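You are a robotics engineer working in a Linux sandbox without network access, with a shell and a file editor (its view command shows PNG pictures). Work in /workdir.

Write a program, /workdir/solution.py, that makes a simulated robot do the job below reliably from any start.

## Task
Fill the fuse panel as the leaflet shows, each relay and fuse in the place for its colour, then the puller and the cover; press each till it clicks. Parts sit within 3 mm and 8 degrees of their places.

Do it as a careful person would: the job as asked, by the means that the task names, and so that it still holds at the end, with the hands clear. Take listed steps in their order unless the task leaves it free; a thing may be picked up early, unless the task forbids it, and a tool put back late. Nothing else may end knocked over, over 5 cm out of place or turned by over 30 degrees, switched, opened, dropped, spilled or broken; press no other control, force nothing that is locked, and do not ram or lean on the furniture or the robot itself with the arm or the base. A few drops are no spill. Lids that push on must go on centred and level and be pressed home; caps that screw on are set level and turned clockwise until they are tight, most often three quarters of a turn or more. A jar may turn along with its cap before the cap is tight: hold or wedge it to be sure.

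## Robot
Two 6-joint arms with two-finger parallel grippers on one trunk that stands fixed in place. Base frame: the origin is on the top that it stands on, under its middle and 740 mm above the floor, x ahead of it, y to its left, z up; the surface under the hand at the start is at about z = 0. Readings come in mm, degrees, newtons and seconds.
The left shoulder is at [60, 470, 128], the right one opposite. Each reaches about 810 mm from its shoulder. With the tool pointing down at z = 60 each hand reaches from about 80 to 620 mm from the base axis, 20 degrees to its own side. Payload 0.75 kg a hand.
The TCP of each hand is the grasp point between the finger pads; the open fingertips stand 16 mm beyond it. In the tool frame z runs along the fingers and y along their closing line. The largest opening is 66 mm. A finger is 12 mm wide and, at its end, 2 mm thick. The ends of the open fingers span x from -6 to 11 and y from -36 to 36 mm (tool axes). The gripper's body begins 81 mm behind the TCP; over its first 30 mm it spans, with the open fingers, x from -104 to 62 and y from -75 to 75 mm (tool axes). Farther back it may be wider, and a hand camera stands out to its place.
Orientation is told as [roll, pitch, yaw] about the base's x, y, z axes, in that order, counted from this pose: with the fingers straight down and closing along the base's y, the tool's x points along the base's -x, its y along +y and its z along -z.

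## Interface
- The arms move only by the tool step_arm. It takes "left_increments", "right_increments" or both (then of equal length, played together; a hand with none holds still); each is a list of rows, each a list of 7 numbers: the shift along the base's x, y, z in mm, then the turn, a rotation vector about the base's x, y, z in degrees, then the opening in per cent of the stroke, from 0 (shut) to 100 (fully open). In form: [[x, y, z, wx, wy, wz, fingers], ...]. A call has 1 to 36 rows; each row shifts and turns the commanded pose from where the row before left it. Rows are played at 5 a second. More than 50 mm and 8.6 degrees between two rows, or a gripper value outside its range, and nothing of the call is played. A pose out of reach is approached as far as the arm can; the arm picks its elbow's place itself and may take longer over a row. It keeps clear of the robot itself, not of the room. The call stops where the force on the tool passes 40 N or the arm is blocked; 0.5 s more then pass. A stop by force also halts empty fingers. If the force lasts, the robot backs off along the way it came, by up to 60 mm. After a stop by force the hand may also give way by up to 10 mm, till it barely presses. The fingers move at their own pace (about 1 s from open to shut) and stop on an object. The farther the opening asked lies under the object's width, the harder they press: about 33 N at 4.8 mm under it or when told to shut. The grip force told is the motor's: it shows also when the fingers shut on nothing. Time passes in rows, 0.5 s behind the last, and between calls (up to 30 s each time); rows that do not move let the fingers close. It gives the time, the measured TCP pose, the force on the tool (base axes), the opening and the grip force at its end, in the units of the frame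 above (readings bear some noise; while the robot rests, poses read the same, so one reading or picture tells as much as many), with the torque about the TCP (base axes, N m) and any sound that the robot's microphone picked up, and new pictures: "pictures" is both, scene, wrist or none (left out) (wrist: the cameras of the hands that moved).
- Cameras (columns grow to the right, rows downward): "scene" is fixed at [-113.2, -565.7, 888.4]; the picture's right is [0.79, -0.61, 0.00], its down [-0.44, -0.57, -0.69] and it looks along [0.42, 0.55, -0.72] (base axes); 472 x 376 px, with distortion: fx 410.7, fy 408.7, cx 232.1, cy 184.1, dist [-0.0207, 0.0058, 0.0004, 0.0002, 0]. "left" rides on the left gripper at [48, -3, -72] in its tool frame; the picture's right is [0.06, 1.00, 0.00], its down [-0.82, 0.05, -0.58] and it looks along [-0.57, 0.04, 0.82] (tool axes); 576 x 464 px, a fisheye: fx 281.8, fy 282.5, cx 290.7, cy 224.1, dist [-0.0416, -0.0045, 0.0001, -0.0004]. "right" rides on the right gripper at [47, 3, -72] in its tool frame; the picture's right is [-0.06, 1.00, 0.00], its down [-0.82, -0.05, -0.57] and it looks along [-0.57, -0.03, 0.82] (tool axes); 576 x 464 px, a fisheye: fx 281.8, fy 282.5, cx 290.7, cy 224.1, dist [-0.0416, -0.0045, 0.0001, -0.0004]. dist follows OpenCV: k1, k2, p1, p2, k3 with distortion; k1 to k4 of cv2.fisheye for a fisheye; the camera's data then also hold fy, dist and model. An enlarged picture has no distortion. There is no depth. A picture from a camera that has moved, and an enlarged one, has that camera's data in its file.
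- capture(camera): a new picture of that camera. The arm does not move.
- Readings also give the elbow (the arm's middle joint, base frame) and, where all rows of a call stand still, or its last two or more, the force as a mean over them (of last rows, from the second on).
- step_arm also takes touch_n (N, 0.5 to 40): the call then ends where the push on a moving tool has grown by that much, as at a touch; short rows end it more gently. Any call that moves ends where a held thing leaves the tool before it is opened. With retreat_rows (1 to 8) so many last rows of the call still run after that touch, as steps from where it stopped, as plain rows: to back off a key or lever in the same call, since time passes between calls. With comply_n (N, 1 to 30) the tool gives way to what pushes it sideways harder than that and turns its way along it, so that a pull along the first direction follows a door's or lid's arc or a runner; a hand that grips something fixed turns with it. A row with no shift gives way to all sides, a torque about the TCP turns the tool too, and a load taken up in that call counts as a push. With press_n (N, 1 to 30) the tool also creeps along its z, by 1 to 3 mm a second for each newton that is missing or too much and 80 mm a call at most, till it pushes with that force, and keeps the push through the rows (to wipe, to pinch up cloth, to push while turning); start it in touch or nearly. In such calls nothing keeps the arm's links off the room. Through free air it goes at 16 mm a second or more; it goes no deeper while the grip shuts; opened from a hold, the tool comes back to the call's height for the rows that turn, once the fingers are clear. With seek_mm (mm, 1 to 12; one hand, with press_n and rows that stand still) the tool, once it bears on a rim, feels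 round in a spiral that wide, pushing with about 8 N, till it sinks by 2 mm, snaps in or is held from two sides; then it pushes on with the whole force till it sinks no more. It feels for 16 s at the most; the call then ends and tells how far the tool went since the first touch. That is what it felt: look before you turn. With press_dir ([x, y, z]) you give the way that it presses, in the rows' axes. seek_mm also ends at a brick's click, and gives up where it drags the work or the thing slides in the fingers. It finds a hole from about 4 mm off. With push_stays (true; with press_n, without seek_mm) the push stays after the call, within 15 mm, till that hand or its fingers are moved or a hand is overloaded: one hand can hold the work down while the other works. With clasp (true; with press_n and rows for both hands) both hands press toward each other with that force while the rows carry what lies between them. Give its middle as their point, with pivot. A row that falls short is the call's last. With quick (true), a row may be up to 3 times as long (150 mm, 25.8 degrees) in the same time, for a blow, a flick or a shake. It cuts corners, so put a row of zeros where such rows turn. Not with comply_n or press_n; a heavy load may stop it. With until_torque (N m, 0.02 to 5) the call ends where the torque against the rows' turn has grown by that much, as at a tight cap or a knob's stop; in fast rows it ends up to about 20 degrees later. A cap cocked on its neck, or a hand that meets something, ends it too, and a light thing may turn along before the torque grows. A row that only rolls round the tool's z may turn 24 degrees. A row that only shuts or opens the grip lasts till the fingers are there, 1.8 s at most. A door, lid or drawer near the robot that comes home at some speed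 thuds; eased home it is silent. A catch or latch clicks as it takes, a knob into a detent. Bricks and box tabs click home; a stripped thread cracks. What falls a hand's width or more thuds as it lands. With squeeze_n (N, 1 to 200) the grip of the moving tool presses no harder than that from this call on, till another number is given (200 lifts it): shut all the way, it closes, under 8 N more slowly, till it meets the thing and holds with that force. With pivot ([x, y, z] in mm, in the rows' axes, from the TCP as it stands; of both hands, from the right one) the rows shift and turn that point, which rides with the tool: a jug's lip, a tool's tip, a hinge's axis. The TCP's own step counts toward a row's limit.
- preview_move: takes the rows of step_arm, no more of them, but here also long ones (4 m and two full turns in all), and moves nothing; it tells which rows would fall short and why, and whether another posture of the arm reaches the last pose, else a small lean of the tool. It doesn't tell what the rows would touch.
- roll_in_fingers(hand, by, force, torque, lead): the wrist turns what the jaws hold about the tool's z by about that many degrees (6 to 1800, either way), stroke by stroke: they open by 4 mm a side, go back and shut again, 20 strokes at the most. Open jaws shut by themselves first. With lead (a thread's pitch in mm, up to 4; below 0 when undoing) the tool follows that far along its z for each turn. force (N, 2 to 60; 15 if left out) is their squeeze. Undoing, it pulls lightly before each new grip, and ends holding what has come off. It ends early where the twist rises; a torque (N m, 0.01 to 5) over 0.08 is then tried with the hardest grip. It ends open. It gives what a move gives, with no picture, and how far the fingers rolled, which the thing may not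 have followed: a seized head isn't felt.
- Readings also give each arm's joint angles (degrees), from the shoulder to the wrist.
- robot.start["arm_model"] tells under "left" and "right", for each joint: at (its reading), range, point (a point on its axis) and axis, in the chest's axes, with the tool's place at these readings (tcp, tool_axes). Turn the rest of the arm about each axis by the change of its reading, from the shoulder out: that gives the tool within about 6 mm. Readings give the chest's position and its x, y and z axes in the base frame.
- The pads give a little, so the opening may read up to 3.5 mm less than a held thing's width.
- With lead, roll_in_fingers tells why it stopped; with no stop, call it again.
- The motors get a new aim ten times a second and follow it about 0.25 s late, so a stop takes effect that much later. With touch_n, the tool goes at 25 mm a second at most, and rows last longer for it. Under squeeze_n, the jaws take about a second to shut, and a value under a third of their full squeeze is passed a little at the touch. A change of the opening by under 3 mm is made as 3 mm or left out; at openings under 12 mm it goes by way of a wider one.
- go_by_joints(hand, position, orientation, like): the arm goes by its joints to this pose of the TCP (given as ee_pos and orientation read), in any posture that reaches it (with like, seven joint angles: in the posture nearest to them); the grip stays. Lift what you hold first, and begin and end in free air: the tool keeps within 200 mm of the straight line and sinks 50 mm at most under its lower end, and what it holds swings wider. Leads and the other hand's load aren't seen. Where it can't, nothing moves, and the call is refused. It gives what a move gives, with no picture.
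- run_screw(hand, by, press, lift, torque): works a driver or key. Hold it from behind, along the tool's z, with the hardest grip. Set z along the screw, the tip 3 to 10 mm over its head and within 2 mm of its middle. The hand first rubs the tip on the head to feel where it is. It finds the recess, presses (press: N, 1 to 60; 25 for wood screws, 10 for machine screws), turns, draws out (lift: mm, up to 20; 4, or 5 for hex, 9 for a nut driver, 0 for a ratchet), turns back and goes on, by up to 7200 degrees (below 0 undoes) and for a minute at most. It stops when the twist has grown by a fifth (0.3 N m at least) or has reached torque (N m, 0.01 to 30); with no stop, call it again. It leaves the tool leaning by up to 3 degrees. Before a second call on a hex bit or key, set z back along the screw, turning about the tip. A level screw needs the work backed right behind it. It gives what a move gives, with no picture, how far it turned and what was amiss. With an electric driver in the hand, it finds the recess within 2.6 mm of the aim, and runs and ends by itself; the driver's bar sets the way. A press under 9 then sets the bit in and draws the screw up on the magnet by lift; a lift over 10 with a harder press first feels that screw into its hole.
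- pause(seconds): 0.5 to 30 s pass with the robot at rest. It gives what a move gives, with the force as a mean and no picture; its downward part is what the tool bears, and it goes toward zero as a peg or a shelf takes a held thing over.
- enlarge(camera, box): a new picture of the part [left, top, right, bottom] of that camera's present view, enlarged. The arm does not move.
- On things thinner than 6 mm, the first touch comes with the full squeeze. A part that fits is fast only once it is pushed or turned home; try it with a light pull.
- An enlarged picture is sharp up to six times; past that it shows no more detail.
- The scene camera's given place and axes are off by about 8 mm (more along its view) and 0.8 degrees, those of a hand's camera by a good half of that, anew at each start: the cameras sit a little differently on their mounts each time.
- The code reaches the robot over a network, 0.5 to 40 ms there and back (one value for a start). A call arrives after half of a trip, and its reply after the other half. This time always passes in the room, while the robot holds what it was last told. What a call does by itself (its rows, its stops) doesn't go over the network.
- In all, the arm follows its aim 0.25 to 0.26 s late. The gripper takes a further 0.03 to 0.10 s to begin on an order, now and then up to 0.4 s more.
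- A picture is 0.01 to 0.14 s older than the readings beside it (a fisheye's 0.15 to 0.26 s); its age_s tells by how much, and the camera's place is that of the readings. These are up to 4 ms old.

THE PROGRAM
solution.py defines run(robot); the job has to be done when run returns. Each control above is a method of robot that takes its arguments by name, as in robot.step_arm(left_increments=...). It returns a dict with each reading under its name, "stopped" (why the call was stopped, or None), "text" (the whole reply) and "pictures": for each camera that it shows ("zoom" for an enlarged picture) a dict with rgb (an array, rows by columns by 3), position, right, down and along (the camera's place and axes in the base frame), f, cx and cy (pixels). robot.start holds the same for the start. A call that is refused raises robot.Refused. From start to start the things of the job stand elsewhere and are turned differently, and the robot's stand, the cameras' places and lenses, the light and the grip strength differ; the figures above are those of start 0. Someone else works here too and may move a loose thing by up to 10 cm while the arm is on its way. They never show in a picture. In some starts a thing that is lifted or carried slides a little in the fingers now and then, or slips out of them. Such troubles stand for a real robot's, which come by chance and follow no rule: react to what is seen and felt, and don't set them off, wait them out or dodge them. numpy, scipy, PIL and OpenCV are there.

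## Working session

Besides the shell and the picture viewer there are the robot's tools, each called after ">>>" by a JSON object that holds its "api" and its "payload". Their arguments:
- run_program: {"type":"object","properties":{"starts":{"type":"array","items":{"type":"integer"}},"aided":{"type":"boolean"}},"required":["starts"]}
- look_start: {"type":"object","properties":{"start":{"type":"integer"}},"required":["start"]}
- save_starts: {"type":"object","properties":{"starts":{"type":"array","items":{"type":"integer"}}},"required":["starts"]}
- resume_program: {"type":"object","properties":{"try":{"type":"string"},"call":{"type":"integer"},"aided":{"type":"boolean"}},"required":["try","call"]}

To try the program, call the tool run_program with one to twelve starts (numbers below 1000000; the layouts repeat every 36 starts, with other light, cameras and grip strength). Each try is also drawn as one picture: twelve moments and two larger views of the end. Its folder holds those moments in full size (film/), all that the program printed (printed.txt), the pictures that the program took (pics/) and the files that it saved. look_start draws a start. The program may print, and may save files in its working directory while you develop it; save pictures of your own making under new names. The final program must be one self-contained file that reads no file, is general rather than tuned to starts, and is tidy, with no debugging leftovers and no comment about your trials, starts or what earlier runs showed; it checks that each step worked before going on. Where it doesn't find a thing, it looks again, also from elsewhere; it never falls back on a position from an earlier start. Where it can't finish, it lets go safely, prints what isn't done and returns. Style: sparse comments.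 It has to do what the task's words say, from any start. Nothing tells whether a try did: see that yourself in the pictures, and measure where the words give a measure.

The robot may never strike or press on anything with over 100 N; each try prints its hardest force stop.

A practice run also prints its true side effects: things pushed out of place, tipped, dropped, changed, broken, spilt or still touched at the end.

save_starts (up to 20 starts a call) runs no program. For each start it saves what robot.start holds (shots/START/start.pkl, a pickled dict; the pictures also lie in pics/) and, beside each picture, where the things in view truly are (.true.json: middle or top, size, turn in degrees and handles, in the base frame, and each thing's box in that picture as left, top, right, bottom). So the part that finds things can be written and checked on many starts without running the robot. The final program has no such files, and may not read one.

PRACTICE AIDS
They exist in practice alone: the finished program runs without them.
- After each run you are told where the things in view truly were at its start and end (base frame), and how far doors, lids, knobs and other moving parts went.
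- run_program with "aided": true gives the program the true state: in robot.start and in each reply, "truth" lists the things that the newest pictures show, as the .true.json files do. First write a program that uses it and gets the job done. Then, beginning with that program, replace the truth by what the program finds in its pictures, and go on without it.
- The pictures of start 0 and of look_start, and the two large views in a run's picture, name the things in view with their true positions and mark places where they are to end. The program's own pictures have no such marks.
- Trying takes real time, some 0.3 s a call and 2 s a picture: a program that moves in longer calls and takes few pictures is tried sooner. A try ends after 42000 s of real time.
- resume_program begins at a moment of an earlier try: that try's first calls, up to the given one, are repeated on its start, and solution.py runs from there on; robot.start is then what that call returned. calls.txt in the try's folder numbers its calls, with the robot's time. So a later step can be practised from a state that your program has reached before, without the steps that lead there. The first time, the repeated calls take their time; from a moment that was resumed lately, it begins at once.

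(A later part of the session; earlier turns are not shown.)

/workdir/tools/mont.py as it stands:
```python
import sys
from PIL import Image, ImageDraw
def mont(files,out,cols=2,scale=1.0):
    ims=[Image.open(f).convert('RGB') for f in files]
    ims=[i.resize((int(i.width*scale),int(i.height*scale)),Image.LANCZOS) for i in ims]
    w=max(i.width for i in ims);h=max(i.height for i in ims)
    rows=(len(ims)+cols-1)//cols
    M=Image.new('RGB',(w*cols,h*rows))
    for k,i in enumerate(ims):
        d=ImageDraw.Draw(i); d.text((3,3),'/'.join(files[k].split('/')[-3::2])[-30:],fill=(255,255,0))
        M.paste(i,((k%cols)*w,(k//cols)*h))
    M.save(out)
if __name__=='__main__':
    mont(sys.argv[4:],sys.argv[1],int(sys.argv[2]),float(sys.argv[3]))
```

```bash
cd /workdir; cat src/90_work*
```

```text
# ---------------------------------------------------------------- the work

TRAVEL = {'cube': BLADE, 'slim': BLADE, 'fuse': BLADE, 'puller': 13.6, 'cover': DECK - LEDGE}  # from the mouth to the seat
SEAT_Z = {'cube': SOCKET_TOP, 'slim': SOCKET_TOP, 'fuse': SOCKET_TOP, 'puller': SOCKET_TOP - 13.6, 'cover': LEDGE}
ENTERED = {'cube': 8, 'slim': 8, 'fuse': 8, 'puller': 6.5, 'cover': 5}  # lower than this over the seat, it has found its way in
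FORCES = (6, 12, 19, 26, 32, 38, 44)
DITHER = (0, 0, 1.5, -1.5)  # along the tool's x, which a single view tells least well


def around(at, kind, margin):
    """Points for an enlarged view of a part, or of the cover's handle."""
    b = HANDLE if kind == 'cover' else gripped_box(kind, 2 * bool(BLADES[kind]))
    return apply(at, corners(b + np.array([[-margin], [margin]]) * (1 + (kind == 'puller'))))


def stripe_turn(view, kind, at):
    """The turn about its axis that brings a relay's stripe to where it shows, and how plain that is."""
    (outer, inner), ends = KEYED[kind]
    x = np.add.outer([outer - 0.6, (outer + inner) / 2, inner + 0.8], np.arange(-1.5, 1.6, 0.25))
    points = np.stack(np.broadcast_arrays(x[..., None], np.linspace(*ends, 25)[2:-2], HEIGHT[kind]), -1)
    angles, marks = range(0, 360, 90 if kind == 'cube' else 180), []
    for angle in angles:
        pale = np.log(view.sample(view.smooth.min(-1), view.project(apply(at @ turn(EZ, angle), points))) + 9)
        steps = pale[1] - pale[::2]
        marks.append(max(np.percentile((sign * steps).min(0), 20, axis=1).max() for sign in (1, -1)[:1 + (kind == 'cube')]))
    return angles[np.argmax(marks)], max(marks) - sorted(marks)[-2]


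class Fitter(Explorer):
    def install(self, kind, colour, x, y):
        """Brings a thing of this colour into its seat."""
        seat = self.scene.panel.at @ shift(x, y, SEAT_Z[kind])
        for thing in self.scene.loose:
            thing.fresh, thing.sights = False, []
        for _ in range(16):
            try:
                if self.bring(self.locate(kind, colour, seat), seat):
                    self.scene.seat(Thing(kind, colour, seat))
                    return
            except Trouble as trouble:
                print(f'{colour} {kind}: {trouble}')
                self.recover()
        raise Unfinished(f'the {colour} {kind} would not go in')

    def bring(self, thing, seat):
        """Takes a thing as far towards its seat as one go allows; tells whether it is in."""
        plan = None if self.lies_on(thing) else best_grasp(thing, self.arms, seat, self.scene.relief(thing), thing.shunned)[1]
        if plan is None:
            thing, seat, plan = self.make_room(thing)
            if plan is None:
                return False
        self.pick(thing, *plan)
        dither = itertools.cycle(DITHER)
        for _ in range(6):
            hold = self.hold
            cost, step, plan = next_step(hold, self.other(hold.arm), seat, self.scene.relief())
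            if cost == np.inf:
                break
            if step == 'set down':
                self.set_down(plan)
                return False
            if step == 'hand over':
                self.hand_over(*plan)
            else:
                hold.at = plan
                if self.plug_in(seat, next(dither)):
                    return True
        raise Trouble('it sits badly in the fingers')

    def lies_on(self, thing):
        """The loose parts that lie on this one."""
        points = apply(thing.at, BODY[thing.kind].mean(0) + 0.8 * LATTICE * size_of(thing.kind)) if thing.kind in BODY else None
        return [other for other in self.scene.loose if points is not None and other is not thing and other.sure
                and apart(other, thing) < 40 and other.middle()[2] > thing.middle()[2]
                and Relief(other.blocks()).gap(points) < 0]

    def make_room(self, thing):
        """Looks again at what hems a thing in; gives a neighbour to put aside, and the plan to take it."""
        near = sorted((other for other in self.scene.loose if other is not thing and apart(other, thing) < 60),
                      key=lambda other: (other not in self.lies_on(thing), apart(other, thing)))
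        for other in near:
            if not other.sure and len(other.sights) < 2:
                self.examine(other)
                return thing, None, None
            if not other.sure:
                self.scene.loose.remove(other)
                return thing, None, None
            if other.colour not in ('brown', 'white'):
                plan = best_grasp(other, self.arms, None, self.scene.relief(other), other.shunned)[1]
                if plan:
                    return other, None, plan
        thing.fresh = False
        thing.shunned.append(np.zeros((4, 4)))
        raise Trouble('there is no way to take it')

    # ---- taking and laying down

    def behold(self, arm, thing, mm, degrees):
        """Fits a thing right under the hand."""
        view, scene = self.body.look(arm, around(thing.at, thing.kind, 9)), self.scene
        cov = sway(shift(*thing.middle() + [0, 0, 40 * (thing.kind == 'cover')]), thing.at, mm, degrees)
        screens = view.fingers() + block_solids(blocks_of([*scene.carriers, *scene.seated]))
        screens += block_solids(scene.panel.blocks()) if thing.at[2, 3] > 20 else []
        return Fit(thing.shape, thing.at, cov, [view], screens, floor=0.03)

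    def pick(self, thing, hold, grip, opening):
        body, arm, kind = self.body, hold.arm, thing.kind
        self.park(self.other(arm))
        thing.fresh, arm.grip = False, opening
        self.go(arm, thing.at @ grip @ shift(z=-HOVER), rest=1)
        fit = self.behold(arm, thing, 2.5, [0.7, 0.7, 3] if np.abs(thing.at[2, :3]).max() > 0.998 else 4)
        tool = fit.at @ grip
        if fit.share < min(0.7, thing.merit - 0.12) or np.linalg.norm((tool - thing.at @ grip)[:3, 3]) > 11:
            thing.sure = kind == 'cover'
            raise Trouble('it does not lie as expected')
        thing.shunned.append(tool)
        thing.at, relief = fit.at, self.scene.relief()
        ways = [tool @ shift(z=-back) for back in (14, 20, 28, 36)]
        above = next((way for way in ways if relief.gap(apply(way, finger_points(opening)), 7) > 4), ways[-1])
        body.line_up(arm, above, tool, 1.2, 3)
        self.move(arm, arm.line(tool, 8))
        body.grip(arm, 0, squeeze_n=12 if hold.axis() == 2 else 200)
        if not -4.5 < arm.opening - hold.width() < 4:
            body.grip(arm, max(opening, arm.opening + 6))
            self.move(arm, arm.line(above))
            raise Trouble('the fingers missed it')
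        self.scene.forget(thing)
        self.hold, hold.origin = hold, tool
        self.lift(arm, 45, rest=1)
        self.look_in_hand(doubtful=kind in BODY and (kind != 'puller' or thing.at[2, 2] < 0.9))

    def look_in_hand(self, doubtful=False):
        """Finds how the thing sits between the fingers; gives by how many mm and degrees that has changed."""
        hold = self.hold
        arm, kind, before = hold.arm, hold.kind, hold.at
        view = self.body.look(arm, None if kind == 'cover' else around(hold.pose(), kind, 9))
        view.at, fits = arm.mount, []
        screens = finger_solids(arm.opening) + placed(inv(arm.true()) @ self.scene.panel.at, self.scene.face.solids) * (kind != 'cover')
        for wide in (1, 2.5):
            cov = sway(shift(*CONTACT), before, [2 * wide, 0.7, 2 * wide], [2, 4 * wide, 2])
            fits.append(Fit(hold.thing.shape, before, cov, [view], screens, floor=0.03))
            if doubtful and fits[-1].share > 0.4:
                fits += best_fits(kind, turned_alike(kind, fits[-1].at), 1, 2, view, screens)[:1]
            fit = max(fits, key=lambda f: f.support + 4 * (f.at[:3, 2] @ before[:3, 2] > 0.7))
            if fit.share > 0.75:
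                break
        if fit.share < 0.5:
            raise Trouble('it is not to be made out between the fingers')
        hold.at = fit.at
        if kind in KEYED and lean(hold.at[:3, 2], -EZ) < 35:
            angle, plainness = stripe_turn(view, kind, hold.at)
            hold.at = hold.at @ turn(EZ, angle * (plainness > 0.25))
        change = twist(inv(before) @ hold.at)
        return np.linalg.norm(change[:3]) + np.linalg.norm(change[3:]) / DEG

    def set_down(self, tool):
        hold, arm = self.hold, self.hold.arm
        self.park(self.other(arm))
        self.go(arm, shift(z=30) @ tool)
        self.move(arm, arm.line(tool, 8))
        self.hold = None
        self.body.grip(arm, hold.width() + 9)
        thing = hold.thing
        thing.at, thing.fresh, thing.merit, thing.sights, thing.shunned = tool @ hold.at, True, 0.9, [], thing.shunned[:-1]
        self.scene.remember(thing)
        self.move(arm, arm.line(arm.true() @ shift(z=-40)))

    def hand_over(self, place, taken):
        body, hold = self.body, self.hold
        giver, taker, depth = hold.arm, taken.arm, DEPTH[hold.kind]
        giver.correct()
        self.go(giver, place @ inv(hold.at), rest=1)
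        if self.look_in_hand() > 7:
            return
        place, taker.grip = hold.pose(), taken.width() + 10
        tool = place @ inv(taken.at)
        self.go(taker, tool @ shift(z=-depth - 65))
        self.move(taker, taker.line(tool @ shift(z=-depth - 18)), rest=1)
        view = body.look(taker, around(place, hold.kind, 12))
        screens = view.fingers() + placed(giver.true(), finger_solids(giver.opening))
        fit = Fit(hold.thing.shape, place, spread([3, 3, 1.5], 1), [view], screens, floor=0.03)
        if fit.share > 0.55:
            tool = fit.at @ inv(taken.at)
        body.line_up(taker, tool @ shift(z=-depth - 7), tool, 1.2, 3)
        self.move(taker, taker.line(tool, 8))
        body.grip(taker, 0, squeeze_n=200)
        if -4.5 < taker.opening - taken.width() < 3:
            self.hold, taken.origin = taken, None
            done = giver
        else:
            done = taker
        body.grip(done, (hold if done is giver else taken).width() + 10)
        self.move(done, done.line(done.true() @ shift(z=-65)))
        self.park(done)
        self.look_in_hand()

    # ---- plugging in

    def plug_in(self, seat, dither):
        """Lowers the held thing into its seat and presses it home; tells whether it got in."""
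        body, hold = self.body, self.hold
        arm, travel, entered = hold.arm, TRAVEL[hold.kind], ENTERED[hold.kind]

        def at(height):
            return seat @ shift(z=height) @ inv(hold.at) @ shift(x=dither)

        self.park(self.other(arm))
        arm.correct()
        self.go(arm, at(travel + 16), rest=1)
        if self.look_in_hand() > 12:
            return False
        self.register(body.look(arm))
        for _ in range(2):
            body.line_up(arm, at(travel + 4), at(travel - 5), 0.8)
            self.register(body.look(arm), 1.5, 0.4)
            if np.linalg.norm((arm.true() @ hold.at - at(0) @ hold.at)[:2, 3]) < 1:
                break
        else:
            body.line_up(arm, at(travel + 4), at(travel - 5), 0.8)
        body.heard.clear()
        self.move(arm, np.r_[arm.line(at(travel - 5), 4), arm.line(at(0), 4, arm.solve(at(travel - 5)))], rest=1)
        self.press(arm, at(0), entered)
        if not body.heard and (arm.true() - at(0))[2, 3] < entered:
            self.look_in_hand()
        *aside, height = (hold.pose() - seat)[:3, 3]
        if not body.heard and not (-4.5 < height < entered and np.linalg.norm(aside) < 4):
            self.move(arm, arm.line(at(travel + 16)), rest=1)
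            return False
        self.hold = None
        body.grip(arm, hold.release())
        self.lift(arm, 32, rest=1)
        if not body.heard:
            hold.thing.at = seat @ shift(z=max(height, 1))
            self.press_home(arm, hold.thing, seat)
        return True

    def press(self, arm, tool, entered):
        """Pushes down towards a pose, harder and harder, until it has clicked and is home, is stuck outside or slides off."""
        for force in FORCES:
            *aside, height = (arm.true() - tool)[:3, 3]
            home = self.body.heard and force > (26 if height < 1.5 else 32)
            if home or height < -4 or np.linalg.norm(aside) > 6 or (force > 12 and height > entered):
                break
            if self.body.push(arm, arm.solve(tool), force):
                break
        self.body.push(arm, arm.q, 0)

    def press_home(self, arm, thing, seat):
        """Presses with shut fingers on a thing that stands in its seat; if it does not click, it counts as loose again."""
        body, r = self.body, axes(-EZ, arm.true()[:3, 0])
        r = r if arm.room(pose(r, arm.true()[:3, 3])) > 2 else arm.true()[:3, :3]
        for last in (False, False, True):
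            fit = self.behold(arm, thing, [1.5, 1.5, 2.5], [3, 3, 2])
            thing.fresh, thing.merit, thing.sights = fit.share > 0.55, fit.share, []
            thing.sure = thing.fresh or thing.kind == 'cover'
            if last or not thing.fresh:
                break
            top = apply(fit.at, [0, 0, HEIGHT[thing.kind]])
            tool = pose(r, [*top[:2], seat[2, 3] + HEIGHT[thing.kind]] - r @ TIP)
            body.grip(arm, 0)
            body.line_up(arm, shift(z=14) @ tool, tool, 1)
            body.play({arm: arm.line(shift(z=-2.5) @ tool, 4)}, rest=1)
            self.press(arm, tool, ENTERED[thing.kind])
            self.lift(arm, 24)
            if body.heard:
                return
            body.grip(arm, 30)
        self.scene.remember(thing)
        raise Trouble('it did not click')

    # ---- when something goes wrong

    def recover(self):
        """Frees both hands and brings them clear."""
        hold = self.hold
        for arm in self.arms:
            if not self.holds(arm) and lean(arm.true()[:3, 2], -EZ) > 25:
                self.body.play({arm: arm.line(arm.true() @ shift(z=-40))})
        if hold and hold.arm.opening > 3:
            try:
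                self.lift(hold.arm, 40)
                tool = setting_down(hold, self.arms, self.scene.relief())[1] if hold.kind in BODY else None
                if tool is not None or hold.origin is not None:
                    self.set_down(hold.origin if tool is None else tool)
                    hold.thing.fresh = False
            except Trouble as trouble:
                print(trouble)
        if self.hold:
            self.hold, thing = None, hold.thing
            self.body.grip(hold.arm, hold.width() + 10)
            place = hold.pose()[:3, 3] * [1, 1, 0]
            thing.at = shift(*place + self.scene.terrain().under(place) * EZ) @ (thing.at if thing.kind == 'cover' else np.eye(4))
            thing.sure, thing.fresh, thing.merit, thing.sights = thing.kind == 'cover', False, 0.6, []
            self.scene.remember(thing)
        for arm in self.arms:
            self.body.play({arm: arm.line(arm.true(raised(arm, arm.true(), 110)))})


def run(robot):
    fitter, todo = Fitter(robot), [*SOCKETS, ('cover', 'clear', 0, 0)]
    try:
        while fitter.scene.panel is None or (fitter.scene.cover is None and fitter.surveys < 3):
            with contextlib.suppress(Trouble):
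                fitter.survey()
        while todo:
            fitter.install(*todo[0])
            del todo[0]
    except Unfinished as reason:
        print(f'Giving up: {reason}. Not done:', ', '.join(f'{colour} {kind}' for kind, colour, _, _ in todo))
    for arm in fitter.arms:
        with contextlib.suppress(Trouble):
            fitter.park(arm)
```

```bash
cd /workdir; ls runs/027_start37 | head -80; ls runs/027_start37/pics | wc -l; cat runs/027_start37/printed.txt | head -40; tail -n +150 runs/027_start37/trace.txt | grep -v push | cut -c1-200 | head -80
```

```text
calls.txt
film
film.png
fits.pks
log.pks
pics
printed.txt
solution.py
t0018_sight.jpg
t0021_sight.jpg
t0023_sight.jpg
t0025_sight.jpg
t0028_sight.jpg
t0030_sight.jpg
t0032_sight.jpg
t0036_sight.jpg
t0037_close.jpg
t0040_behold.jpg
t0048_look_in_hand.jpg
t0050_look_in_hand.jpg
t0053_hand_over.jpg
t0066_look_in_hand.jpg
t0068_look_in_hand.jpg
t0069_sight.jpg
t0077_sight.jpg
t0088_look_in_hand.jpg
t0091_behold.jpg
t0101_behold.jpg
t0111_behold.jpg
t0115_behold.jpg
t0121_look_in_hand.jpg
t0123_look_in_hand.jpg
t0124_sight.jpg
t0128_sight.jpg
t0139_look_in_hand.jpg
t0142_behold.jpg
t0152_behold.jpg
t0162_behold.jpg
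t0167_behold.jpg
t0173_look_in_hand.jpg
t0175_look_in_hand.jpg
t0176_sight.jpg
t0182_sight.jpg
t0193_look_in_hand.jpg
t0196_behold.jpg
t0214_behold.jpg
t0229_behold.jpg
t0233_sight.jpg
t0234_close.jpg
t0236_behold.jpg
t0242_behold.jpg
t0247_sight.jpg
t0248_close.jpg
t0251_behold.jpg
t0257_look_in_hand.jpg
t0264_behold.jpg
t0272_look_in_hand.jpg
t0279_behold.jpg
t0285_look_in_hand.jpg
t0291_behold.jpg
t0297_look_in_hand.jpg
t0303_behold.jpg
t0309_look_in_hand.jpg
t0315_behold.jpg
t0321_look_in_hand.jpg
t0330_behold.jpg
t0336_look_in_hand.jpg
t0345_behold.jpg
t0353_look_in_hand.jpg
t0359_behold.jpg
t0369_look_in_hand.jpg
t0376_behold.jpg
t0382_look_in_hand.jpg
t0389_behold.jpg
t0395_look_in_hand.jpg
trace.txt
158
black cube: it did not click
black cube: it did not click
black cube: it did not click
black cube: something is in the way of the left hand
black cube: it does not lie as expected
Giving up: the black cube would not go in. Not done: black cube, grey cube, black cube, purple slim, teal slim, orange fuse, yellow fuse, blue fuse, green fuse, red fuse, yellow fuse, orange fuse, green fuse, white puller, clear cover
[229]   recover
[231]   examine black?[468, 136, 20]0.84
[233]     fit sight left 0.00 n0 [0. 0. 0. 0. 0. 0.]
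[234]     seen orange[205, 22, 4]0.95 black[344, 105, 59]0.79 black[469, 133, 14]0.95
[234]   pick black[469, 133, 14]0.95 left axis 0 open+10 tilt 0 skew 0
[236]     fit behold left 0.77 n151 [ 2.9  1.7  1.1  0.5 -5.3  0.9]
[238] TROUBLE something is in the way of the left hand
[238]   recover
[240]   pick black[344, 105, 59]0.79 left axis 1 open+10 tilt 0 skew 0
[242]     fit behold left 0.67 n124 [ 1.2 -1.9  1.7 -0.1 -0.  -0. ]
[242] TROUBLE it does not lie as expected
[242]   recover
[244]   examine black[467, 133, 12]0.95
[247]     fit sight left 0.00 n0 [0. 0. 0. 0. 0. 0.]
[248]     seen orange[205, 22, 4]0.95 black[507, 202, 14]0.97 black[466, 132, 14]0.89
[248]   pick black[507, 202, 14]0.97 left axis 1 open+10 tilt 20 skew 0
[251]     fit behold left 0.94 n115 [-1.9 -0.1  0.6 -0.  -0.   0.1]
[253]     line_up [-0.9 -0.6 -0.4]
[255]     grip left 0.0 26.9 33.2 [-6.9  6.   1.3]
[257]     fit look_in_hand left 0.90 n118 [ 3.  -0.3  1.8  0.2 -0.4  0.7]
[257]   set down [202.6 -50.1  30.9]
[262]   pick black[194, -50, 14]0.90 left axis 1 open+10 tilt 0 skew 0
[264]     fit behold left 0.93 n191 [ 0.9 -0.7  1.8 -0.1 -0.9 -0.2]
[268]     line_up [-0.  -1.1 -0.4]
[270]     grip left 0.0 26.9 33.6 [0.5 0.3 5.2]
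[272]     fit look_in_hand left 0.89 n187 [ 1.3 -0.2  0.1  0.3  0.4  0.3]
[272]   set down [190.6 -50.2  23.7]
[276]   pick black[194, -50, 14]0.90 left axis 1 open+10 tilt 0 skew 0
[279]     fit behold left 0.97 n189 [ 1.7  0.5 -2.3 -0.2  0.3 -0.2]
[281]     line_up [ 0.7  0.4 -1.4]
[283]     grip left 0.0 26.9 33.0 [ 0.1 -2.9  5. ]
[285]     fit look_in_hand left 0.96 n218 [0.6 0.2 0.6 0.3 0.  0.1]
[285]   set down [183.8 -49.8  24.4]
[289]   pick black[194, -50, 14]0.90 left axis 1 open+10 tilt 0 skew 0
[291]     fit behold left 0.96 n183 [ 1.7  0.4 -0.1 -0.1  0.4 -0.1]
[293]     line_up [-0.8  0.1 -0.5]
[295]     grip left 0.0 26.9 32.9 [-0.7  4.8  3.4]
[297]     fit look_in_hand left 0.94 n214 [ 1.7  0.2  0.2  0.2 -0.1 -0.3]
[297]   set down [184.2 -49.9  23.3]
[301]   pick black[194, -50, 14]0.90 left axis 1 open+10 tilt 0 skew 0
[303]     fit behold left 0.96 n199 [ 1.6  1.  -1.4  0.   0.5 -0. ]
[305]     line_up [ 0.1  0.8 -0.9]
[307]     grip left 0.0 26.9 33.3 [ 0.9 -7.4  6.2]
[309]     fit look_in_hand left 0.96 n214 [ 2.5  0.1  0.3  0.1 -0.3 -0.2]
[309]   set down [184.1 -49.9  22.5]
[313]   pick black[194, -50, 14]0.90 left axis 1 open+10 tilt 0 skew 0
[315]     fit behold left 0.95 n188 [-0.3  0.9 -0.6 -0.2  0.4  0. ]
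[317]     line_up [-0.5  0.1  0.3]
[319]     grip left 0.0 26.9 33.0 [-0.5 -1.3  5.7]
[321]     fit look_in_hand left 0.95 n216 [ 2.3  0.2  1.4  0.7 -0.1 -0.4]
[321]   set down [183.  -49.9  22.7]
[325]   pick black[194, -50, 14]0.90 right axis 1 open+10 tilt 0 skew 0
[330]     fit behold right 0.97 n175 [-1.6  0.1  2.3  0.2  0.9 -0.2]
[332]     line_up [0.  0.1 0.2]
[334]     grip right 0.0 26.9 33.3 [0.1 2.1 5.6]
[336]     fit look_in_hand right 0.96 n219 [ 1.9 -0.1  0.2  0.1  0.1  0.2]
[336]   set down [184.2 -50.   23.1]
[340]   pick black[194, -50, 14]0.90 left axis 1 open+10 tilt 0 skew 0
[345]     fit behold left 0.96 n179 [ 1.3  1.  -1.9  0.1  0.3 -0.2]
[349]     line_up [-0.8  0.   1.7]
[351]     grip left 0.0 26.9 33.0 [ 1.6 -7.7  6.2]
[353]     fit look_in_hand left 0.95 n216 [ 0.9  0.2  0.5 -0.1 -0.2 -0. ]
[353]   set down [183.9 -49.8  24.1]
[357]   pick black[194, -50, 14]0.90 left axis 1 open+10 tilt 0 skew 0
[359]     fit behold left 0.97 n175 [ 1.9  0.1  0.3  0.1  0.2 -0.1]
[365]     line_up [-0.6 -0.4 -0.4]
[367]     grip left 0.0 26.9 33.4 [ 1.2 -0.5  5.9]
[369]     fit look_in_hand left 0.95 n217 [ 0.5  0.2  0.6  0.  -0.  -0.2]
[369]   set down [183.8 -49.9  24.5]
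[373]   pick black[194, -50, 14]0.90 left axis 1 open+10 tilt 0 skew 0
[376]     fit behold left 0.95 n183 [ 0.7  1.6  1.8  0.1 -0.9 -0.2]
[378]     line_up [ 0.6 -0.   0.3]
[380]     grip left 0.0 26.9 32.8 [ 1.3 -5.2  6.1]
[382]     fit look_in_hand left 0.83 n174 [ 1.7 -0.1 -2.2 -0.2  1.3 -0.2]
[382]   set down [193.  -50.1  23. ]
[386]   pick black[194, -50, 14]0.90 left axis 1 open+10 tilt 0 skew 0
[389]     fit behold left 0.94 n181 [ 1.6  1.6 -0.3  0.2  0.3 -0.2]
[391]     line_up [-0.6  0.1  0.3]
[393]     grip left 0.0 26.9 33.2 [ 0.6 -1.3  4.4]
[395]     fit look_in_hand left 0.94 n215 [ 0.8  0.1  0.1 -0.2 -0.3 -0.1]
```

```bash
cd /workdir; cat src/10_math* src/20_fit* src/30_shapes*
```

```text
"""Fills the fuse panel: relays, fuses, puller, cover.

One hand lifts a part off the bench, the other takes it over by its top and plugs it in. All places
come from the hand cameras, by fitting the known shapes to the edges in their pictures.
Units: mm, radians, N. A pose is a 4 x 4 matrix; a twist is (shift, rotation vector).
"""
import contextlib
import functools
import itertools

import cv2
import numpy as np
from scipy.linalg import block_diag
from scipy.spatial import ConvexHull
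from scipy.spatial.transform import Rotation

HANDS = ('left', 'right')
DEG = np.pi / 180
EX, EY, EZ = np.eye(3)


class Trouble(Exception):
    """A step did not work out and may be tried again."""


class Unfinished(Exception):
    """The job cannot be finished."""


# ---------------------------------------------------------------- poses

def unit(v):
    v = np.asarray(v, float)
    return v / (np.linalg.norm(v, axis=-1, keepdims=True) + 1e-12)


def cross_matrix(v):
    return np.array([[0, -v[2], v[1]], [v[2], 0, -v[0]], [-v[1], v[0], 0]])


def rot(w):
    angle = np.sqrt(np.dot(w, w))
    if angle < 1e-12:
        return np.eye(3)
    k = cross_matrix(np.asarray(w) / angle)
    return np.eye(3) + np.sin(angle) * k + (1 - np.cos(angle)) * k @ k


def rotvec(r):
    v = np.array([r[2, 1] - r[1, 2], r[0, 2] - r[2, 0], r[1, 0] - r[0, 1]]) / 2
    sin, cos = np.sqrt(v @ v), (np.trace(r) - 1) / 2
    if cos < -0.99:
        return Rotation.from_matrix(r).as_rotvec()
    return v * np.arctan2(sin, cos) / sin if sin > 1e-12 else v


def pose(r=None, p=(0, 0, 0)):
    t = np.eye(4)
    t[:3, 3] = p
    if r is not None:
        t[:3, :3] = r
    return t


def shift(x=0.0, y=0.0, z=0.0):
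    return pose(p=(x, y, z))


def turn(axis, degrees):
    return pose(rot(np.asarray(axis) * degrees * DEG))


def inv(t):
    return pose(t[:3, :3].T, -t[:3, :3].T @ t[:3, 3])


def apply(t, points):
    return np.asarray(points, float) @ t[:3, :3].T + t[:3, 3]


def from_twist(d):
    return pose(rot(d[3:]), d[:3])


def twist(t):
    return np.r_[t[:3, 3], rotvec(t[:3, :3])]


def adjoint(t):
    """Carries a twist from the frame t into its parent."""
    r = t[:3, :3]
    return np.block([[r, cross_matrix(t[:3, 3]) @ r], [np.zeros((3, 3)), r]])


def axes(z, x):
    """The rotation with this z and an x as near as may be to the given one."""
    z = unit(z)
    x = unit(x - z * np.dot(x, z))
    return np.c_[x, np.cross(z, x), z]


def spread(mm, degrees):
    return np.diag(np.r_[np.broadcast_to(mm, 3), np.broadcast_to(degrees, 3) * DEG] ** 2)


def lean(direction, target=EZ):
    return np.arccos(np.clip(np.dot(direction, target), -1, 1)) / DEG


# ---------------------------------------------------------------- pictures and shape fitting

class View:
    """A picture with its lens, and the pose at which the camera is believed to have stood."""

    def __init__(self, picture, at=None, gain=1.0):
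        self.rgb = picture['rgb']
        self.f = np.array([picture['f'], picture.get('fy', picture['f'])], float)
        self.c = np.array([picture['cx'], picture['cy']], float) - 0.5
        self.k = picture['dist'] if picture.get('model') == 'fisheye' else None
        u, _, vt = np.linalg.svd(np.c_[picture['right'], picture['down'], picture['along']])
        self.told = pose(u @ vt, picture['position'])
        self.at = self.told if at is None else at
        self.size = np.array(self.rgb.shape[1::-1])
        self.smooth = cv2.GaussianBlur((self.rgb * gain).astype(np.float32), (0, 0), 0.7)

    def tones(self):
        """Hue, saturation and value, with light and glare evened out by the look of the bench nearby."""
        small = cv2.resize(self.smooth, None, fx=1 / 6, fy=1 / 6, interpolation=cv2.INTER_AREA)
        hue, sat, value = hsv(small)
        wood = ((hue > 24) & (hue < 55) & (sat > 0.32) & (sat < 0.58) & (value > 0.3))[..., None].astype(np.float32)
        sums = cv2.GaussianBlur(np.concatenate([small * wood, wood], -1), (0, 0), self.f[0] / 48)
        gain = (BENCH * (sums[..., 3:] + 0.02) / (sums[..., :3] + 0.02 * BENCH)).astype(np.float32)
        return hsv(self.smooth * cv2.resize(gain, tuple(self.size)))

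    def bend(self, angle):
        a2, k = angle * angle, self.k
        return 1 + a2 * (k[0] + a2 * (k[1] + a2 * (k[2] + a2 * k[3])))

    def project(self, points):
        v = apply(inv(self.at), points)
        if self.k is None:
            return v[..., :2] / np.maximum(v[..., 2:], 1e-3) * self.f + self.c
        r = np.hypot(v[..., 0], v[..., 1]) + 1e-9
        angle = np.minimum(np.arctan2(r, v[..., 2]), 1.5)
        return v[..., :2] * (angle * self.bend(angle) / r)[..., None] * self.f + self.c

    def rays(self, pixels):
        m = (np.asarray(pixels, float) - self.c) / self.f
        if self.k is None:
            v = unit(np.concatenate([m, np.ones_like(m[..., :1])], -1))
        else:
            angle = r = np.hypot(m[..., 0], m[..., 1]) + 1e-9
            for _ in range(5):
                angle = r / self.bend(angle)
            v = np.concatenate([m * (np.sin(angle) / r)[..., None], np.cos(angle)[..., None]], -1)
        return v @ self.at[:3, :3].T

    def ground(self, pixels, z=0.0):
        v = self.rays(pixels)
        return self.at[:3, 3] + v * (z - self.at[2, 3]) / np.minimum(v[..., 2:], -1e-3)

    def holds(self, pixels, margin=3):
        ok = ((pixels >= margin) & (pixels <= self.size - 1 - margin)).all(-1)
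        if self.k is not None:
            ok &= np.linalg.norm(pixels - self.c, axis=-1) < self.size[0] / 2 - 8 - margin
        return ok

    def sample(self, image, pixels):
        grid = pixels.reshape(len(pixels), -1, 2).astype(np.float32)
        values = cv2.remap(image, grid, None, cv2.INTER_LINEAR, borderMode=cv2.BORDER_REPLICATE)
        return values.reshape(pixels.shape[:-1] + image.shape[2:])


def box(x, y, z):
    """Lower and upper corner; each span is (from, to), or a width about zero."""
    return np.array([(-s / 2, s / 2) if np.isscalar(s) else sorted(s) for s in (x, y, z)], float).T


def corners(b):
    return np.array(list(itertools.product(*b.T)))


def box_planes(b):
    return np.r_[np.c_[-np.eye(3), b[0]], np.c_[np.eye(3), -b[1]]]


def placed(t, solids):
    """Convex solids are arrays of planes (normal, offset), negative inside."""
    back = inv(t)
    return [planes @ back for planes in solids]


def hidden(points, eye, solids):
    out = np.zeros(len(points), bool)
    for planes in solids:
        start = points @ planes[:, :3].T + planes[:, 3]
        slope = planes[:, :3] @ eye + planes[:, 3] - start
        at = -start / np.where(np.abs(slope) < 1e-9, 1e-9, slope)
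        enter = np.where(slope < 0, at, 0).max(1)
        out |= np.maximum(enter, 0) < np.minimum(np.where(slope < 0, 1, at).min(1), 1)
    return out


class Shape:
    """Boxes, and points along those edges that show in pictures."""

    def __init__(self):
        self.boxes, self.solids, self.points = [], [], np.zeros((0, 15))

    def line(self, a, b, n1, n2, step, radius=0.0, weight=1.0, bright=0):
        """An edge between faces n1 and n2; bright tells whether face n1 is the lighter side."""
        a, b = np.asarray(a, float), np.asarray(b, float)
        length = np.linalg.norm(b - a)
        n = max(1, round(length / step))
        end = min(0.3, (radius + 0.4) / length)
        s = end + (1 - 2 * end) * (np.arange(n) + 0.5) / n
        rest = np.r_[(b - a) / length, n1, n2, radius, weight, bright]
        self.points = np.r_[self.points, np.c_[a + s[:, None] * (b - a), np.tile(rest, (n, 1))]]

    def add(self, b, step=0.0, radius=0.0, weight=1.0, bright=0, rim=None, sides=True, foot=True):
        """A box; with a step also its edges: the upper rim, the upright sides, the foot."""
        self.boxes.append(b)
        self.solids.append(box_planes(b + [[0.1 + 0.3 * radius], [-0.1 - 0.3 * radius]]))
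        if not step:
            return
        for (i, j, k), si, sj in itertools.product(((2, 0, 1), (2, 1, 0), (0, 1, 2)), (0, 1), (0, 1)):
            if (i == 0 and not sides) or (i == 2 and si == 0 and not foot) or (i == 2 and si == 1 and rim is False):
                continue
            ends = b.copy()
            ends[:, i], ends[:, j] = b[si, i], b[sj, j]
            n1, n2 = np.eye(3)[i] * (2 * si - 1), np.eye(3)[j] * (2 * sj - 1)
            self.line(*ends, n1, n2, step, radius, weight, bright if i == 2 and si else 0)

    def mark(self, x, y, z, step, weight=1.0, bright=1):
        """A rectangle printed on a face that looks along z."""
        ring = np.array([[x[0], y[0], z], [x[1], y[0], z], [x[1], y[1], z], [x[0], y[1], z]])
        for a, b in zip(ring, np.roll(ring, -1, 0)):
            self.line(a, b, EZ, unit(unit(np.cross(b - a, EZ)) * 0.01 + EZ), step, 0, weight, bright)

    def join(self, other, offset, weight):
        """Takes in another shape, with fewer of its edge points and none at or under its foot."""
        points = other.points[other.points[:, 2] > 1][::3].copy()
        points[:, :3] += offset
        points[:, 13] *= weight
        self.points, self.solids = np.r_[self.points, points], self.solids + placed(shift(*offset), other.solids)

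    def outline(self, eye):
        """The edge points that face the eye, their directions, outward sides, weights and row numbers."""
        p, t, n1, n2, (radius, weight, bright) = *np.split(self.points[:, :12], 4, 1), self.points[:, 12:].T
        sight = unit(eye - p)
        f1, f2 = (sight * n1).sum(1), (sight * n2).sum(1)
        crease = np.minimum(f1, f2) > 0.08
        out = unit(np.cross(t, sight))
        away = np.where(crease[:, None], n2 - n1, n1 + n2)
        out *= np.sign((out * away).sum(1))[:, None]
        p = p + radius[:, None] * (np.where(crease[:, None], unit(n1 + n2), out) - n1 - n2)
        weight = weight * np.where(crease & (radius > 0), 0.5, 1)
        keep = (np.maximum(f1, f2) > 0.08) & (np.abs((sight * t).sum(1)) < 0.97)
        keep = np.flatnonzero(keep)
        keep = keep[~hidden(p[keep], eye, self.solids)]
        return p[keep], t[keep], out[keep], weight[keep], (bright * (f1 > 0.08))[keep], keep


def edge_profiles(shape, at, view, screens, reach):
    """For each visible edge point: edge strength across it, and how a twist of the shape moves it (px)."""
    eye = view.at[:3, 3]
    p, t, out, weight, bright, index = shape.outline(apply(inv(at), eye))
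    world = apply(at, p)
    u = view.project(world)
    keep = view.holds(u) & ~hidden(world, eye, screens)
    p, t, out, weight, bright, index, world, u = (a[keep] for a in (p, t, out, weight, bright, index, world, u))
    if len(p) < 4:
        return None
    slope = np.stack([view.project(world + 0.05 * at[:3, i]) - u for i in range(3)], -1) / 0.05
    along = unit(np.einsum('nij,nj->ni', slope, t))
    normal = along[:, ::-1] * [1, -1]
    normal *= np.sign(np.einsum('ni,nij,nj->n', normal, slope, out))[:, None]
    pull = np.einsum('ni,nij->nj', normal, slope)
    offsets = np.arange(-2 * reach - 2, 2 * reach + 2.1) / 2
    line = u[:, None] + offsets[None, :, None] * normal[:, None]
    colour = sum(view.sample(view.smooth, line + s * along[:, None]) for s in (-2, -1, 0, 1, 2)) / 5
    step = (colour[:, :-4] - colour[:, 4:]) / (cv2.blur(colour, (25, 1))[:, 2:-2] + 25)
    strength = np.linalg.norm(step, axis=-1) * np.where(bright[:, None] * step.sum(-1) < 0, 0.1, 1)
    strength *= view.holds(line[:, 2:-2], 1)
    return dict(strength=strength, jac=np.c_[pull, np.cross(p, pull)], weight=weight, u=u, normal=normal,
                index=index)


def ridges(strength, floor):
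    """Sub-pixel offsets of the local maxima, and how much each counts as an edge."""
    a, b, c = strength[:, :-2], strength[:, 1:-1], strength[:, 2:]
    peak = (b > a) & (b >= c) & (b > floor)
    offset = np.arange(b.shape[1]) - (b.shape[1] - 1) / 2 + np.clip((c - a) / (4 * b - 2 * a - 2 * c + 1e-9), -.5, .5)
    return offset / 2, np.where(peak, b / (b + 4 * floor), 0)


def search(strength, jac, weight, cov, offset, floor, rng):
    """The twist that lays most points on edges, by sampling from cov and narrowing down."""
    worth = ridges(strength, floor)[1].astype(np.float32)
    middle, rows = (worth.shape[1] - 1) / 2, np.arange(len(worth))[None] * (worth.shape[1] + 2)
    info, mean = np.linalg.inv(cov), -offset
    for count in (3000, 1200, 800, 600, 600):
        width = np.clip(0.25 * np.median(np.sqrt(np.einsum('ni,ij,nj->n', jac, cov, jac))), 0.8, 4)
        soft = np.zeros_like(worth)
        for s in range(-int(4 * width), int(4 * width) + 1):
            moved = np.roll(np.pad(worth, ((0, 0), (20, 20))), s, 1)[:, 20:-20]
            soft = np.maximum(soft, moved * np.float32(np.exp(-(s / 2 / width) ** 2 / 2)))
        soft = np.pad(soft, ((0, 0), (1, 1))).ravel()
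        d = mean + rng.standard_normal((count, 6)) @ np.linalg.cholesky(cov).T
        cols = np.clip(np.rint(2 * d @ jac.T + middle).astype(int), -1, worth.shape[1]) + 1
        score = soft[rows + cols] @ weight / weight.sum()
        score -= 0.002 * np.einsum('ni,ij,nj->n', d + offset, info, d + offset)
        best = d[np.argsort(-score)[:25]]
        mean = best[:5].mean(0)
        cov = 0.8 * (best - mean).T @ (best - mean) / len(best) + 0.05 * cov
    return mean


class Fit:
    """Moves a shape from a guess, uncertain by cov in its own frame, onto the edges in the views."""

    def __init__(self, shape, guess, cov, views, screens=(), floor=0.04, searches=2):
        rng = np.random.default_rng(0)
        self.at, self.share, self.count, self.support, self.score, self.cov = guess, 0.0, 0, -np.inf, 0.0, cov
        info, self.swell = block_diag(np.linalg.inv(cov), 0.04 ** -2), 0.0
        for stage in range(searches + 4):
            offset = twist(inv(guess) @ self.at)
            reach = 5
            if stage < searches:
                scale = 1 if stage == 0 else 0.12
                seen = self.profiles(shape, views, screens, 1)
                if seen is None:
                    return
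                sway = np.sqrt(np.einsum('ni,ij,nj->n', seen['jac'], cov * scale, seen['jac']))
                reach = int(np.clip(2.5 * np.percentile(sway, 80), 6, 70))
            seen = self.profiles(shape, views, screens, reach)
            if seen is None:
                return
            if stage < searches:
                few = [seen[key][::1 + len(seen['u']) // 400] for key in ('strength', 'jac', 'weight')]
                d = search(*few, cov * scale, offset * (stage == 0), floor, rng)
            else:
                d = self.refine(seen, floor, info, offset, (2.5, 2, 1.5) if stage == searches else (1.2, 0.9, 0.7))
            self.at = self.at @ from_twist(d)

    def refine(self, seen, floor, info, offset, widths):
        """The twist onto the nearest edges; a seventh unknown lets the whole outline seem a little wider or slimmer."""
        where, worth = ridges(seen['strength'], floor)
        weight, per_mm = seen['weight'], np.linalg.norm(seen['jac'][:, :3], axis=1)
        jac, offset = np.c_[seen['jac'], per_mm], np.r_[offset, 0]
        d, rows = np.r_[np.zeros(6), self.swell], np.arange(len(jac))
        for width in widths:
            gap = where - (jac @ d)[:, None]
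            pick = np.argmax(worth * np.exp(-(gap / (1.5 * width)) ** 2 / 2), 1)
            miss, found = gap[rows, pick], worth[rows, pick]
            w = weight * found / (1 + (miss / width) ** 2) ** 2 / (1 + (0.1 * per_mm) ** 2)
            normal = jac.T * w @ jac + info
            d = d + np.linalg.solve(normal, jac.T @ (w * miss) - info @ (offset + d))
        good = (np.abs(miss) < np.maximum(1.2, 0.22 * per_mm)) & (found > 0)
        self.share, self.count = weight[good].sum() / weight.sum(), int(good.sum())
        self.score = (weight * found * np.exp(-miss ** 2 / 2)).sum() / weight.sum()
        self.support, self.swell = (self.score - 0.2) * weight.sum(), d[6]
        self.cov, self.seen = np.linalg.inv(normal)[:6, :6], dict(seen, good=good)
        return d[:6]

    def profiles(self, shape, views, screens, reach):
        parts = [edge_profiles(shape, self.at, view, screens, reach) for view in views]
        parts = [dict(p, view=np.full(len(p['u']), i)) for i, p in enumerate(parts) if p]
        return {key: np.concatenate([p[key] for p in parts]) for key in parts[0]} if parts else None


# ---------------------------------------------------------------- shapes

FINGER = np.array([  # corners of the finger on the tool's +y side, with the jaws shut
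    [8.1, 0, 16], [-1.9, 0, 16], [8.1, 1.7, 16], [-1.9, 1.7, 16], [16.6, 23, -29], [-18, 23, -29],
    [17.5, 4.5, -35], [-25.5, 5.5, -50], [-25.5, 26, -50]])
KNUCKLE = np.array([[x, y, z] for x, z in ((17.5, -35), (29, -44), (28, -56), (21, -76), (-21, -76), (-25.5, -50))
                    for y in (4.5, 26)])
FINGER_PLANES = [np.unique(ConvexHull(p).equations.round(4), axis=0) for p in (FINGER, KNUCKLE)]
PALM = [box((-37, 32), 150, (-97, -75)), box((-113, -37), 48, (-137, -85)), box((32, 64), 24, (-93, -68)),
        box((-37, 35), 80, (-225, -97))]


def finger_solids(opening):
    return [(planes @ shift(y=-opening / 2)) * [1, side, 1, 1] for planes in FINGER_PLANES for side in (1, -1)]


def finger_shape(opening):
    shape = Shape()
    for side in (-1, 1):
        def at(x, y, z):
            return x, side * (y + opening / 2), z
        inner, near, outer, far = -side * EY, unit([1, 0, .19]), unit([0, side, .48]), unit([-1, 0, .36])
        shape.line(at(8.1, 1.7, 16), at(13.74, 16, -14), near, outer, 1)
        shape.line(at(-1.9, 0, 16), at(-16.3, 4.1, -24), inner, far, 1.5)
        shape.line(at(8.1, 0, 16), at(-1.9, 0, 16), inner, EZ, 0.7)
        shape.line(at(8.1, 0, 16), at(8.1, 1.7, 16), near, EZ, 0.3)
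        shape.line(at(8.1, 0, 16), at(15.6, 4.55, -24), inner, near, 2, weight=0.3)
    return shape


PLATE, LEDGE, DECK, SOCKET_TOP = 6.3, 24.3, 32.8, 45.3
BASE = box(132, 251.7, (0, PLATE))
FUSE_COLOURS = ('orange', 'yellow', 'blue', 'green', 'red', 'yellow', 'orange', 'green')
SOCKETS = ([('cube', colour, 28, y) for colour, y in (('black', 72.5), ('grey', 33.5), ('black', -6.5))]
           + [('slim', 'purple', 28, -38), ('slim', 'teal', 28, -63)]
           + [('fuse', colour, -26, 77 - 22 * i) for i, colour in enumerate(FUSE_COLOURS)]
           + [('puller', 'white', 28, -85)])
SOCKET_SIZE = {'cube': (32, 32), 'slim': (27, 18.5), 'fuse': (34, 13), 'puller': (19.8, 14)}


def panel_shape():
    """Origin on the bench under its middle, x towards the relays, y towards the first socket."""
    shape = Shape()
    for kind, _, x, y in SOCKETS:
        shape.add(box(*SOCKET_SIZE[kind], (DECK, SOCKET_TOP)) + [x, y, 0], 3.5, sides=False, foot=False,
                  bright=int(kind != 'puller'), weight=0.3 if kind == 'puller' else 1)
        if kind == 'fuse':
            shape.mark((-59.2, -46.9), (y - 9.67, y + 9.67), DECK, 3.5, weight=1.5)
    shape.add(box(126, 194, (LEDGE, DECK)), 8, 1, weight=0.3, sides=False, foot=False)
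    shape.add(box(133, 203, (PLATE, LEDGE)), 8, 1, weight=0.3, foot=False)
    shape.add(BASE, 8, weight=0.4, sides=False, foot=False)
    for x, y in itertools.product((-55.5, 55.5), (-115, 115)):
        shape.add(box(8.5, 8.5, (PLATE, 11)) + [x, y, 0])
    return shape


HEIGHT = {'cube': 26.0, 'slim': 26.0, 'fuse': 21.6, 'puller': 42.0, 'cover': 75.7}
BODY = {'cube': box(28, 28, (0, 26)), 'slim': box(23, 15.3, (0, 26)), 'fuse': box(29.2, 7.7, (0, 21.6)),
        'puller': box(13, 8, (0, 42))}
KEYED = {'cube': ((-12.6, -9.4), (-13, 13)), 'slim': ((-10.2, -7.4), (-6.4, 6.4))}  # the stripe on a relay's top
BLADE = 11.5
BLADES = {  # middle, and size along x and y
    'cube': ((8.7, 0, 0.8, 6.4), (-7.2, 0, 6.4, 0.8), (0, 8.7, 6.4, 0.8), (0, -8.7, 6.4, 0.8)),
    'slim': ((7.3, 0, 0.8, 6.4), (0.5, 0, 0.8, 6.4), (-7, 4.3, 4.8, 0.8), (-7, -4.3, 4.8, 0.8)),
    'fuse': ((8.15, 0, 8.1, 0.8), (-8.15, 0, 8.1, 0.8)), 'puller': ()}


def part_shape(kind, step=1.2):
    """Origin in the middle of the body's foot; seated, its axes are the panel's."""
    shape = Shape()
    if kind == 'fuse':
        shape.add(box(29.2, 7.7, (0, 18)), step, 0.5, rim=False)
        shape.add(box(29.2, 8.9, (18, 21.6)), step, 0.5)
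    elif kind == 'puller':
        shape.add(box(13, 8, (24, 42)), 1, 1, foot=False)
        shape.points[np.abs(shape.points[:, 3]) < 0.5, 13] *= 0.3  # the ribbed sides make poor edges
        for side in (-1, 1):
            shape.add(box((3.5 * side, 6.5 * side), 8, (0, 24)), step, 0.5, rim=False, foot=False)
            shape.line([-3.5, 4 * side, 24], [3.5, 4 * side, 24], -EZ, side * EY, 0.6, 1, 1.5)
            shape.line([6.5 * side, -4, 0], [6.5 * side, 4, 0], -EZ, side * EX, 0.6, 0.5, 2)
            for face in (-1, 1):
                shape.line([3.7 * side, 4 * face, 0], [6.3 * side, 4 * face, 0], -EZ, face * EY, 0.3, 0.5, 2)
    else:
        shape.add(BODY[kind], step, 1)
    if kind in KEYED:
        shape.mark(*KEYED[kind], HEIGHT[kind], step, bright=0)
    for x, y, wide, deep in BLADES[kind]:
        shape.add(box(wide, deep, (1.5 - BLADE, 0)) + [x, y, 0], step * 1.5, weight=0.5, rim=False, foot=False)
        along = EX * (wide > deep) + EY * (wide < deep)
        tip, half, face = np.array([x, y, -BLADE]), along * (max(wide, deep) / 2 - 1.3), np.cross(along, EZ)
        for side in (face, -face):
            shape.line(tip - half + 0.2 * side, tip + half + 0.2 * side, -EZ, side, step, weight=0.5)
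    return shape


def plain_shape(b, step, radius):
    shape = Shape()
    shape.add(b, step, radius)
    return shape


HANDLE = box(15.7, 69.8, (58.2, 75.4))


def cover_shape():
    """The inner edge of its foot shows through the top."""
    shape = plain_shape(box(132, 202, (0, 58.2)), 4, 1)
    shape.solids.clear()
    shape.mark((-63.3, 63.3), (-98.4, 98.4), 0, 4)
    shape.add(HANDLE, 1.5, 1)
    return shape


SHAPES = dict({kind: part_shape(kind) for kind in BODY}, panel=panel_shape(), cover=cover_shape(),
              carrier=plain_shape(box(168, 100, (0, 16)), 4, 0))
BARE = {kind: plain_shape(b, 1.2, 0.5 if kind == 'fuse' else 1) for kind, b in BODY.items()}


class Thing:
    """One that is not sure is only a patch of its colour so far."""

    def __init__(self, kind, colour, at, sure=True):
        self.kind, self.colour, self.at, self.sure, self.shape = kind, colour, at, sure, SHAPES[kind]
        self.merit, self.fresh, self.sights, self.shunned = 0.0, False, [], []

    def __str__(self):
        return f'{self.colour} {self.kind}'

    def blocks(self):
        if not self.sure:
            return [(shift(*self.middle()), box(36, 36, HEIGHT[self.kind] + 4))]
        return [(self.at, b) for b in self.shape.boxes]

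    def middle(self):
        return apply(self.at, BODY.get(self.kind, self.shape.boxes[0]).mean(0))
```

View /workdir/runs/027_start37/film.png

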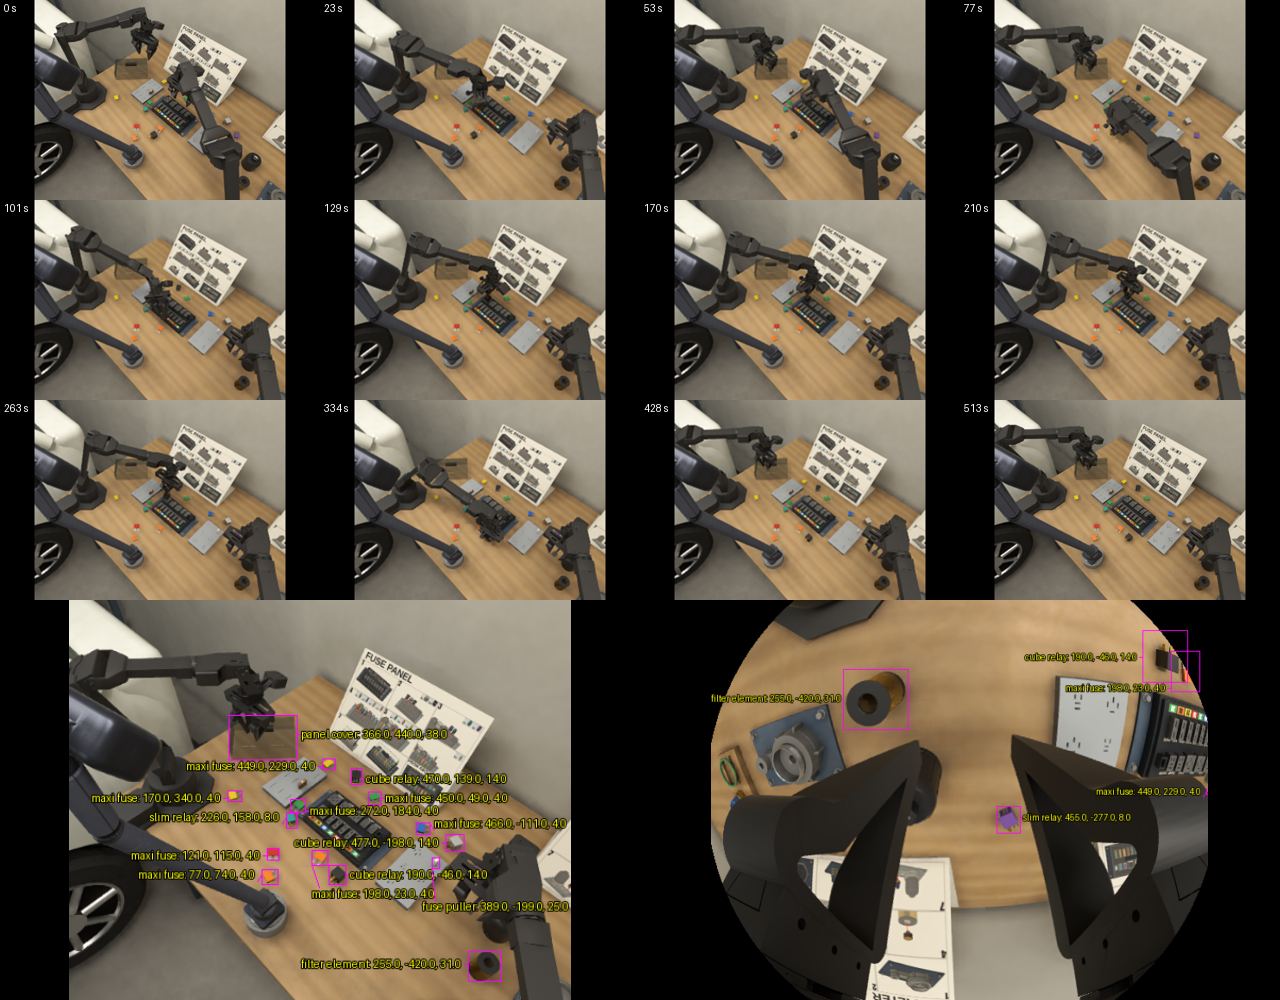

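```bash
cd /workdir; R=runs/027_start37; python3 tools/mont.py v/a.jpg 3 0.8 $R/t0066_look_in_hand.jpg $R/t0068_look_in_hand.jpg $R/t0088_look_in_hand.jpg $R/t0091_behold.jpg $R/t0173_look_in_hand.jpg $R/t0193_look_in_hand.jpg
```

```text
(no output)
```

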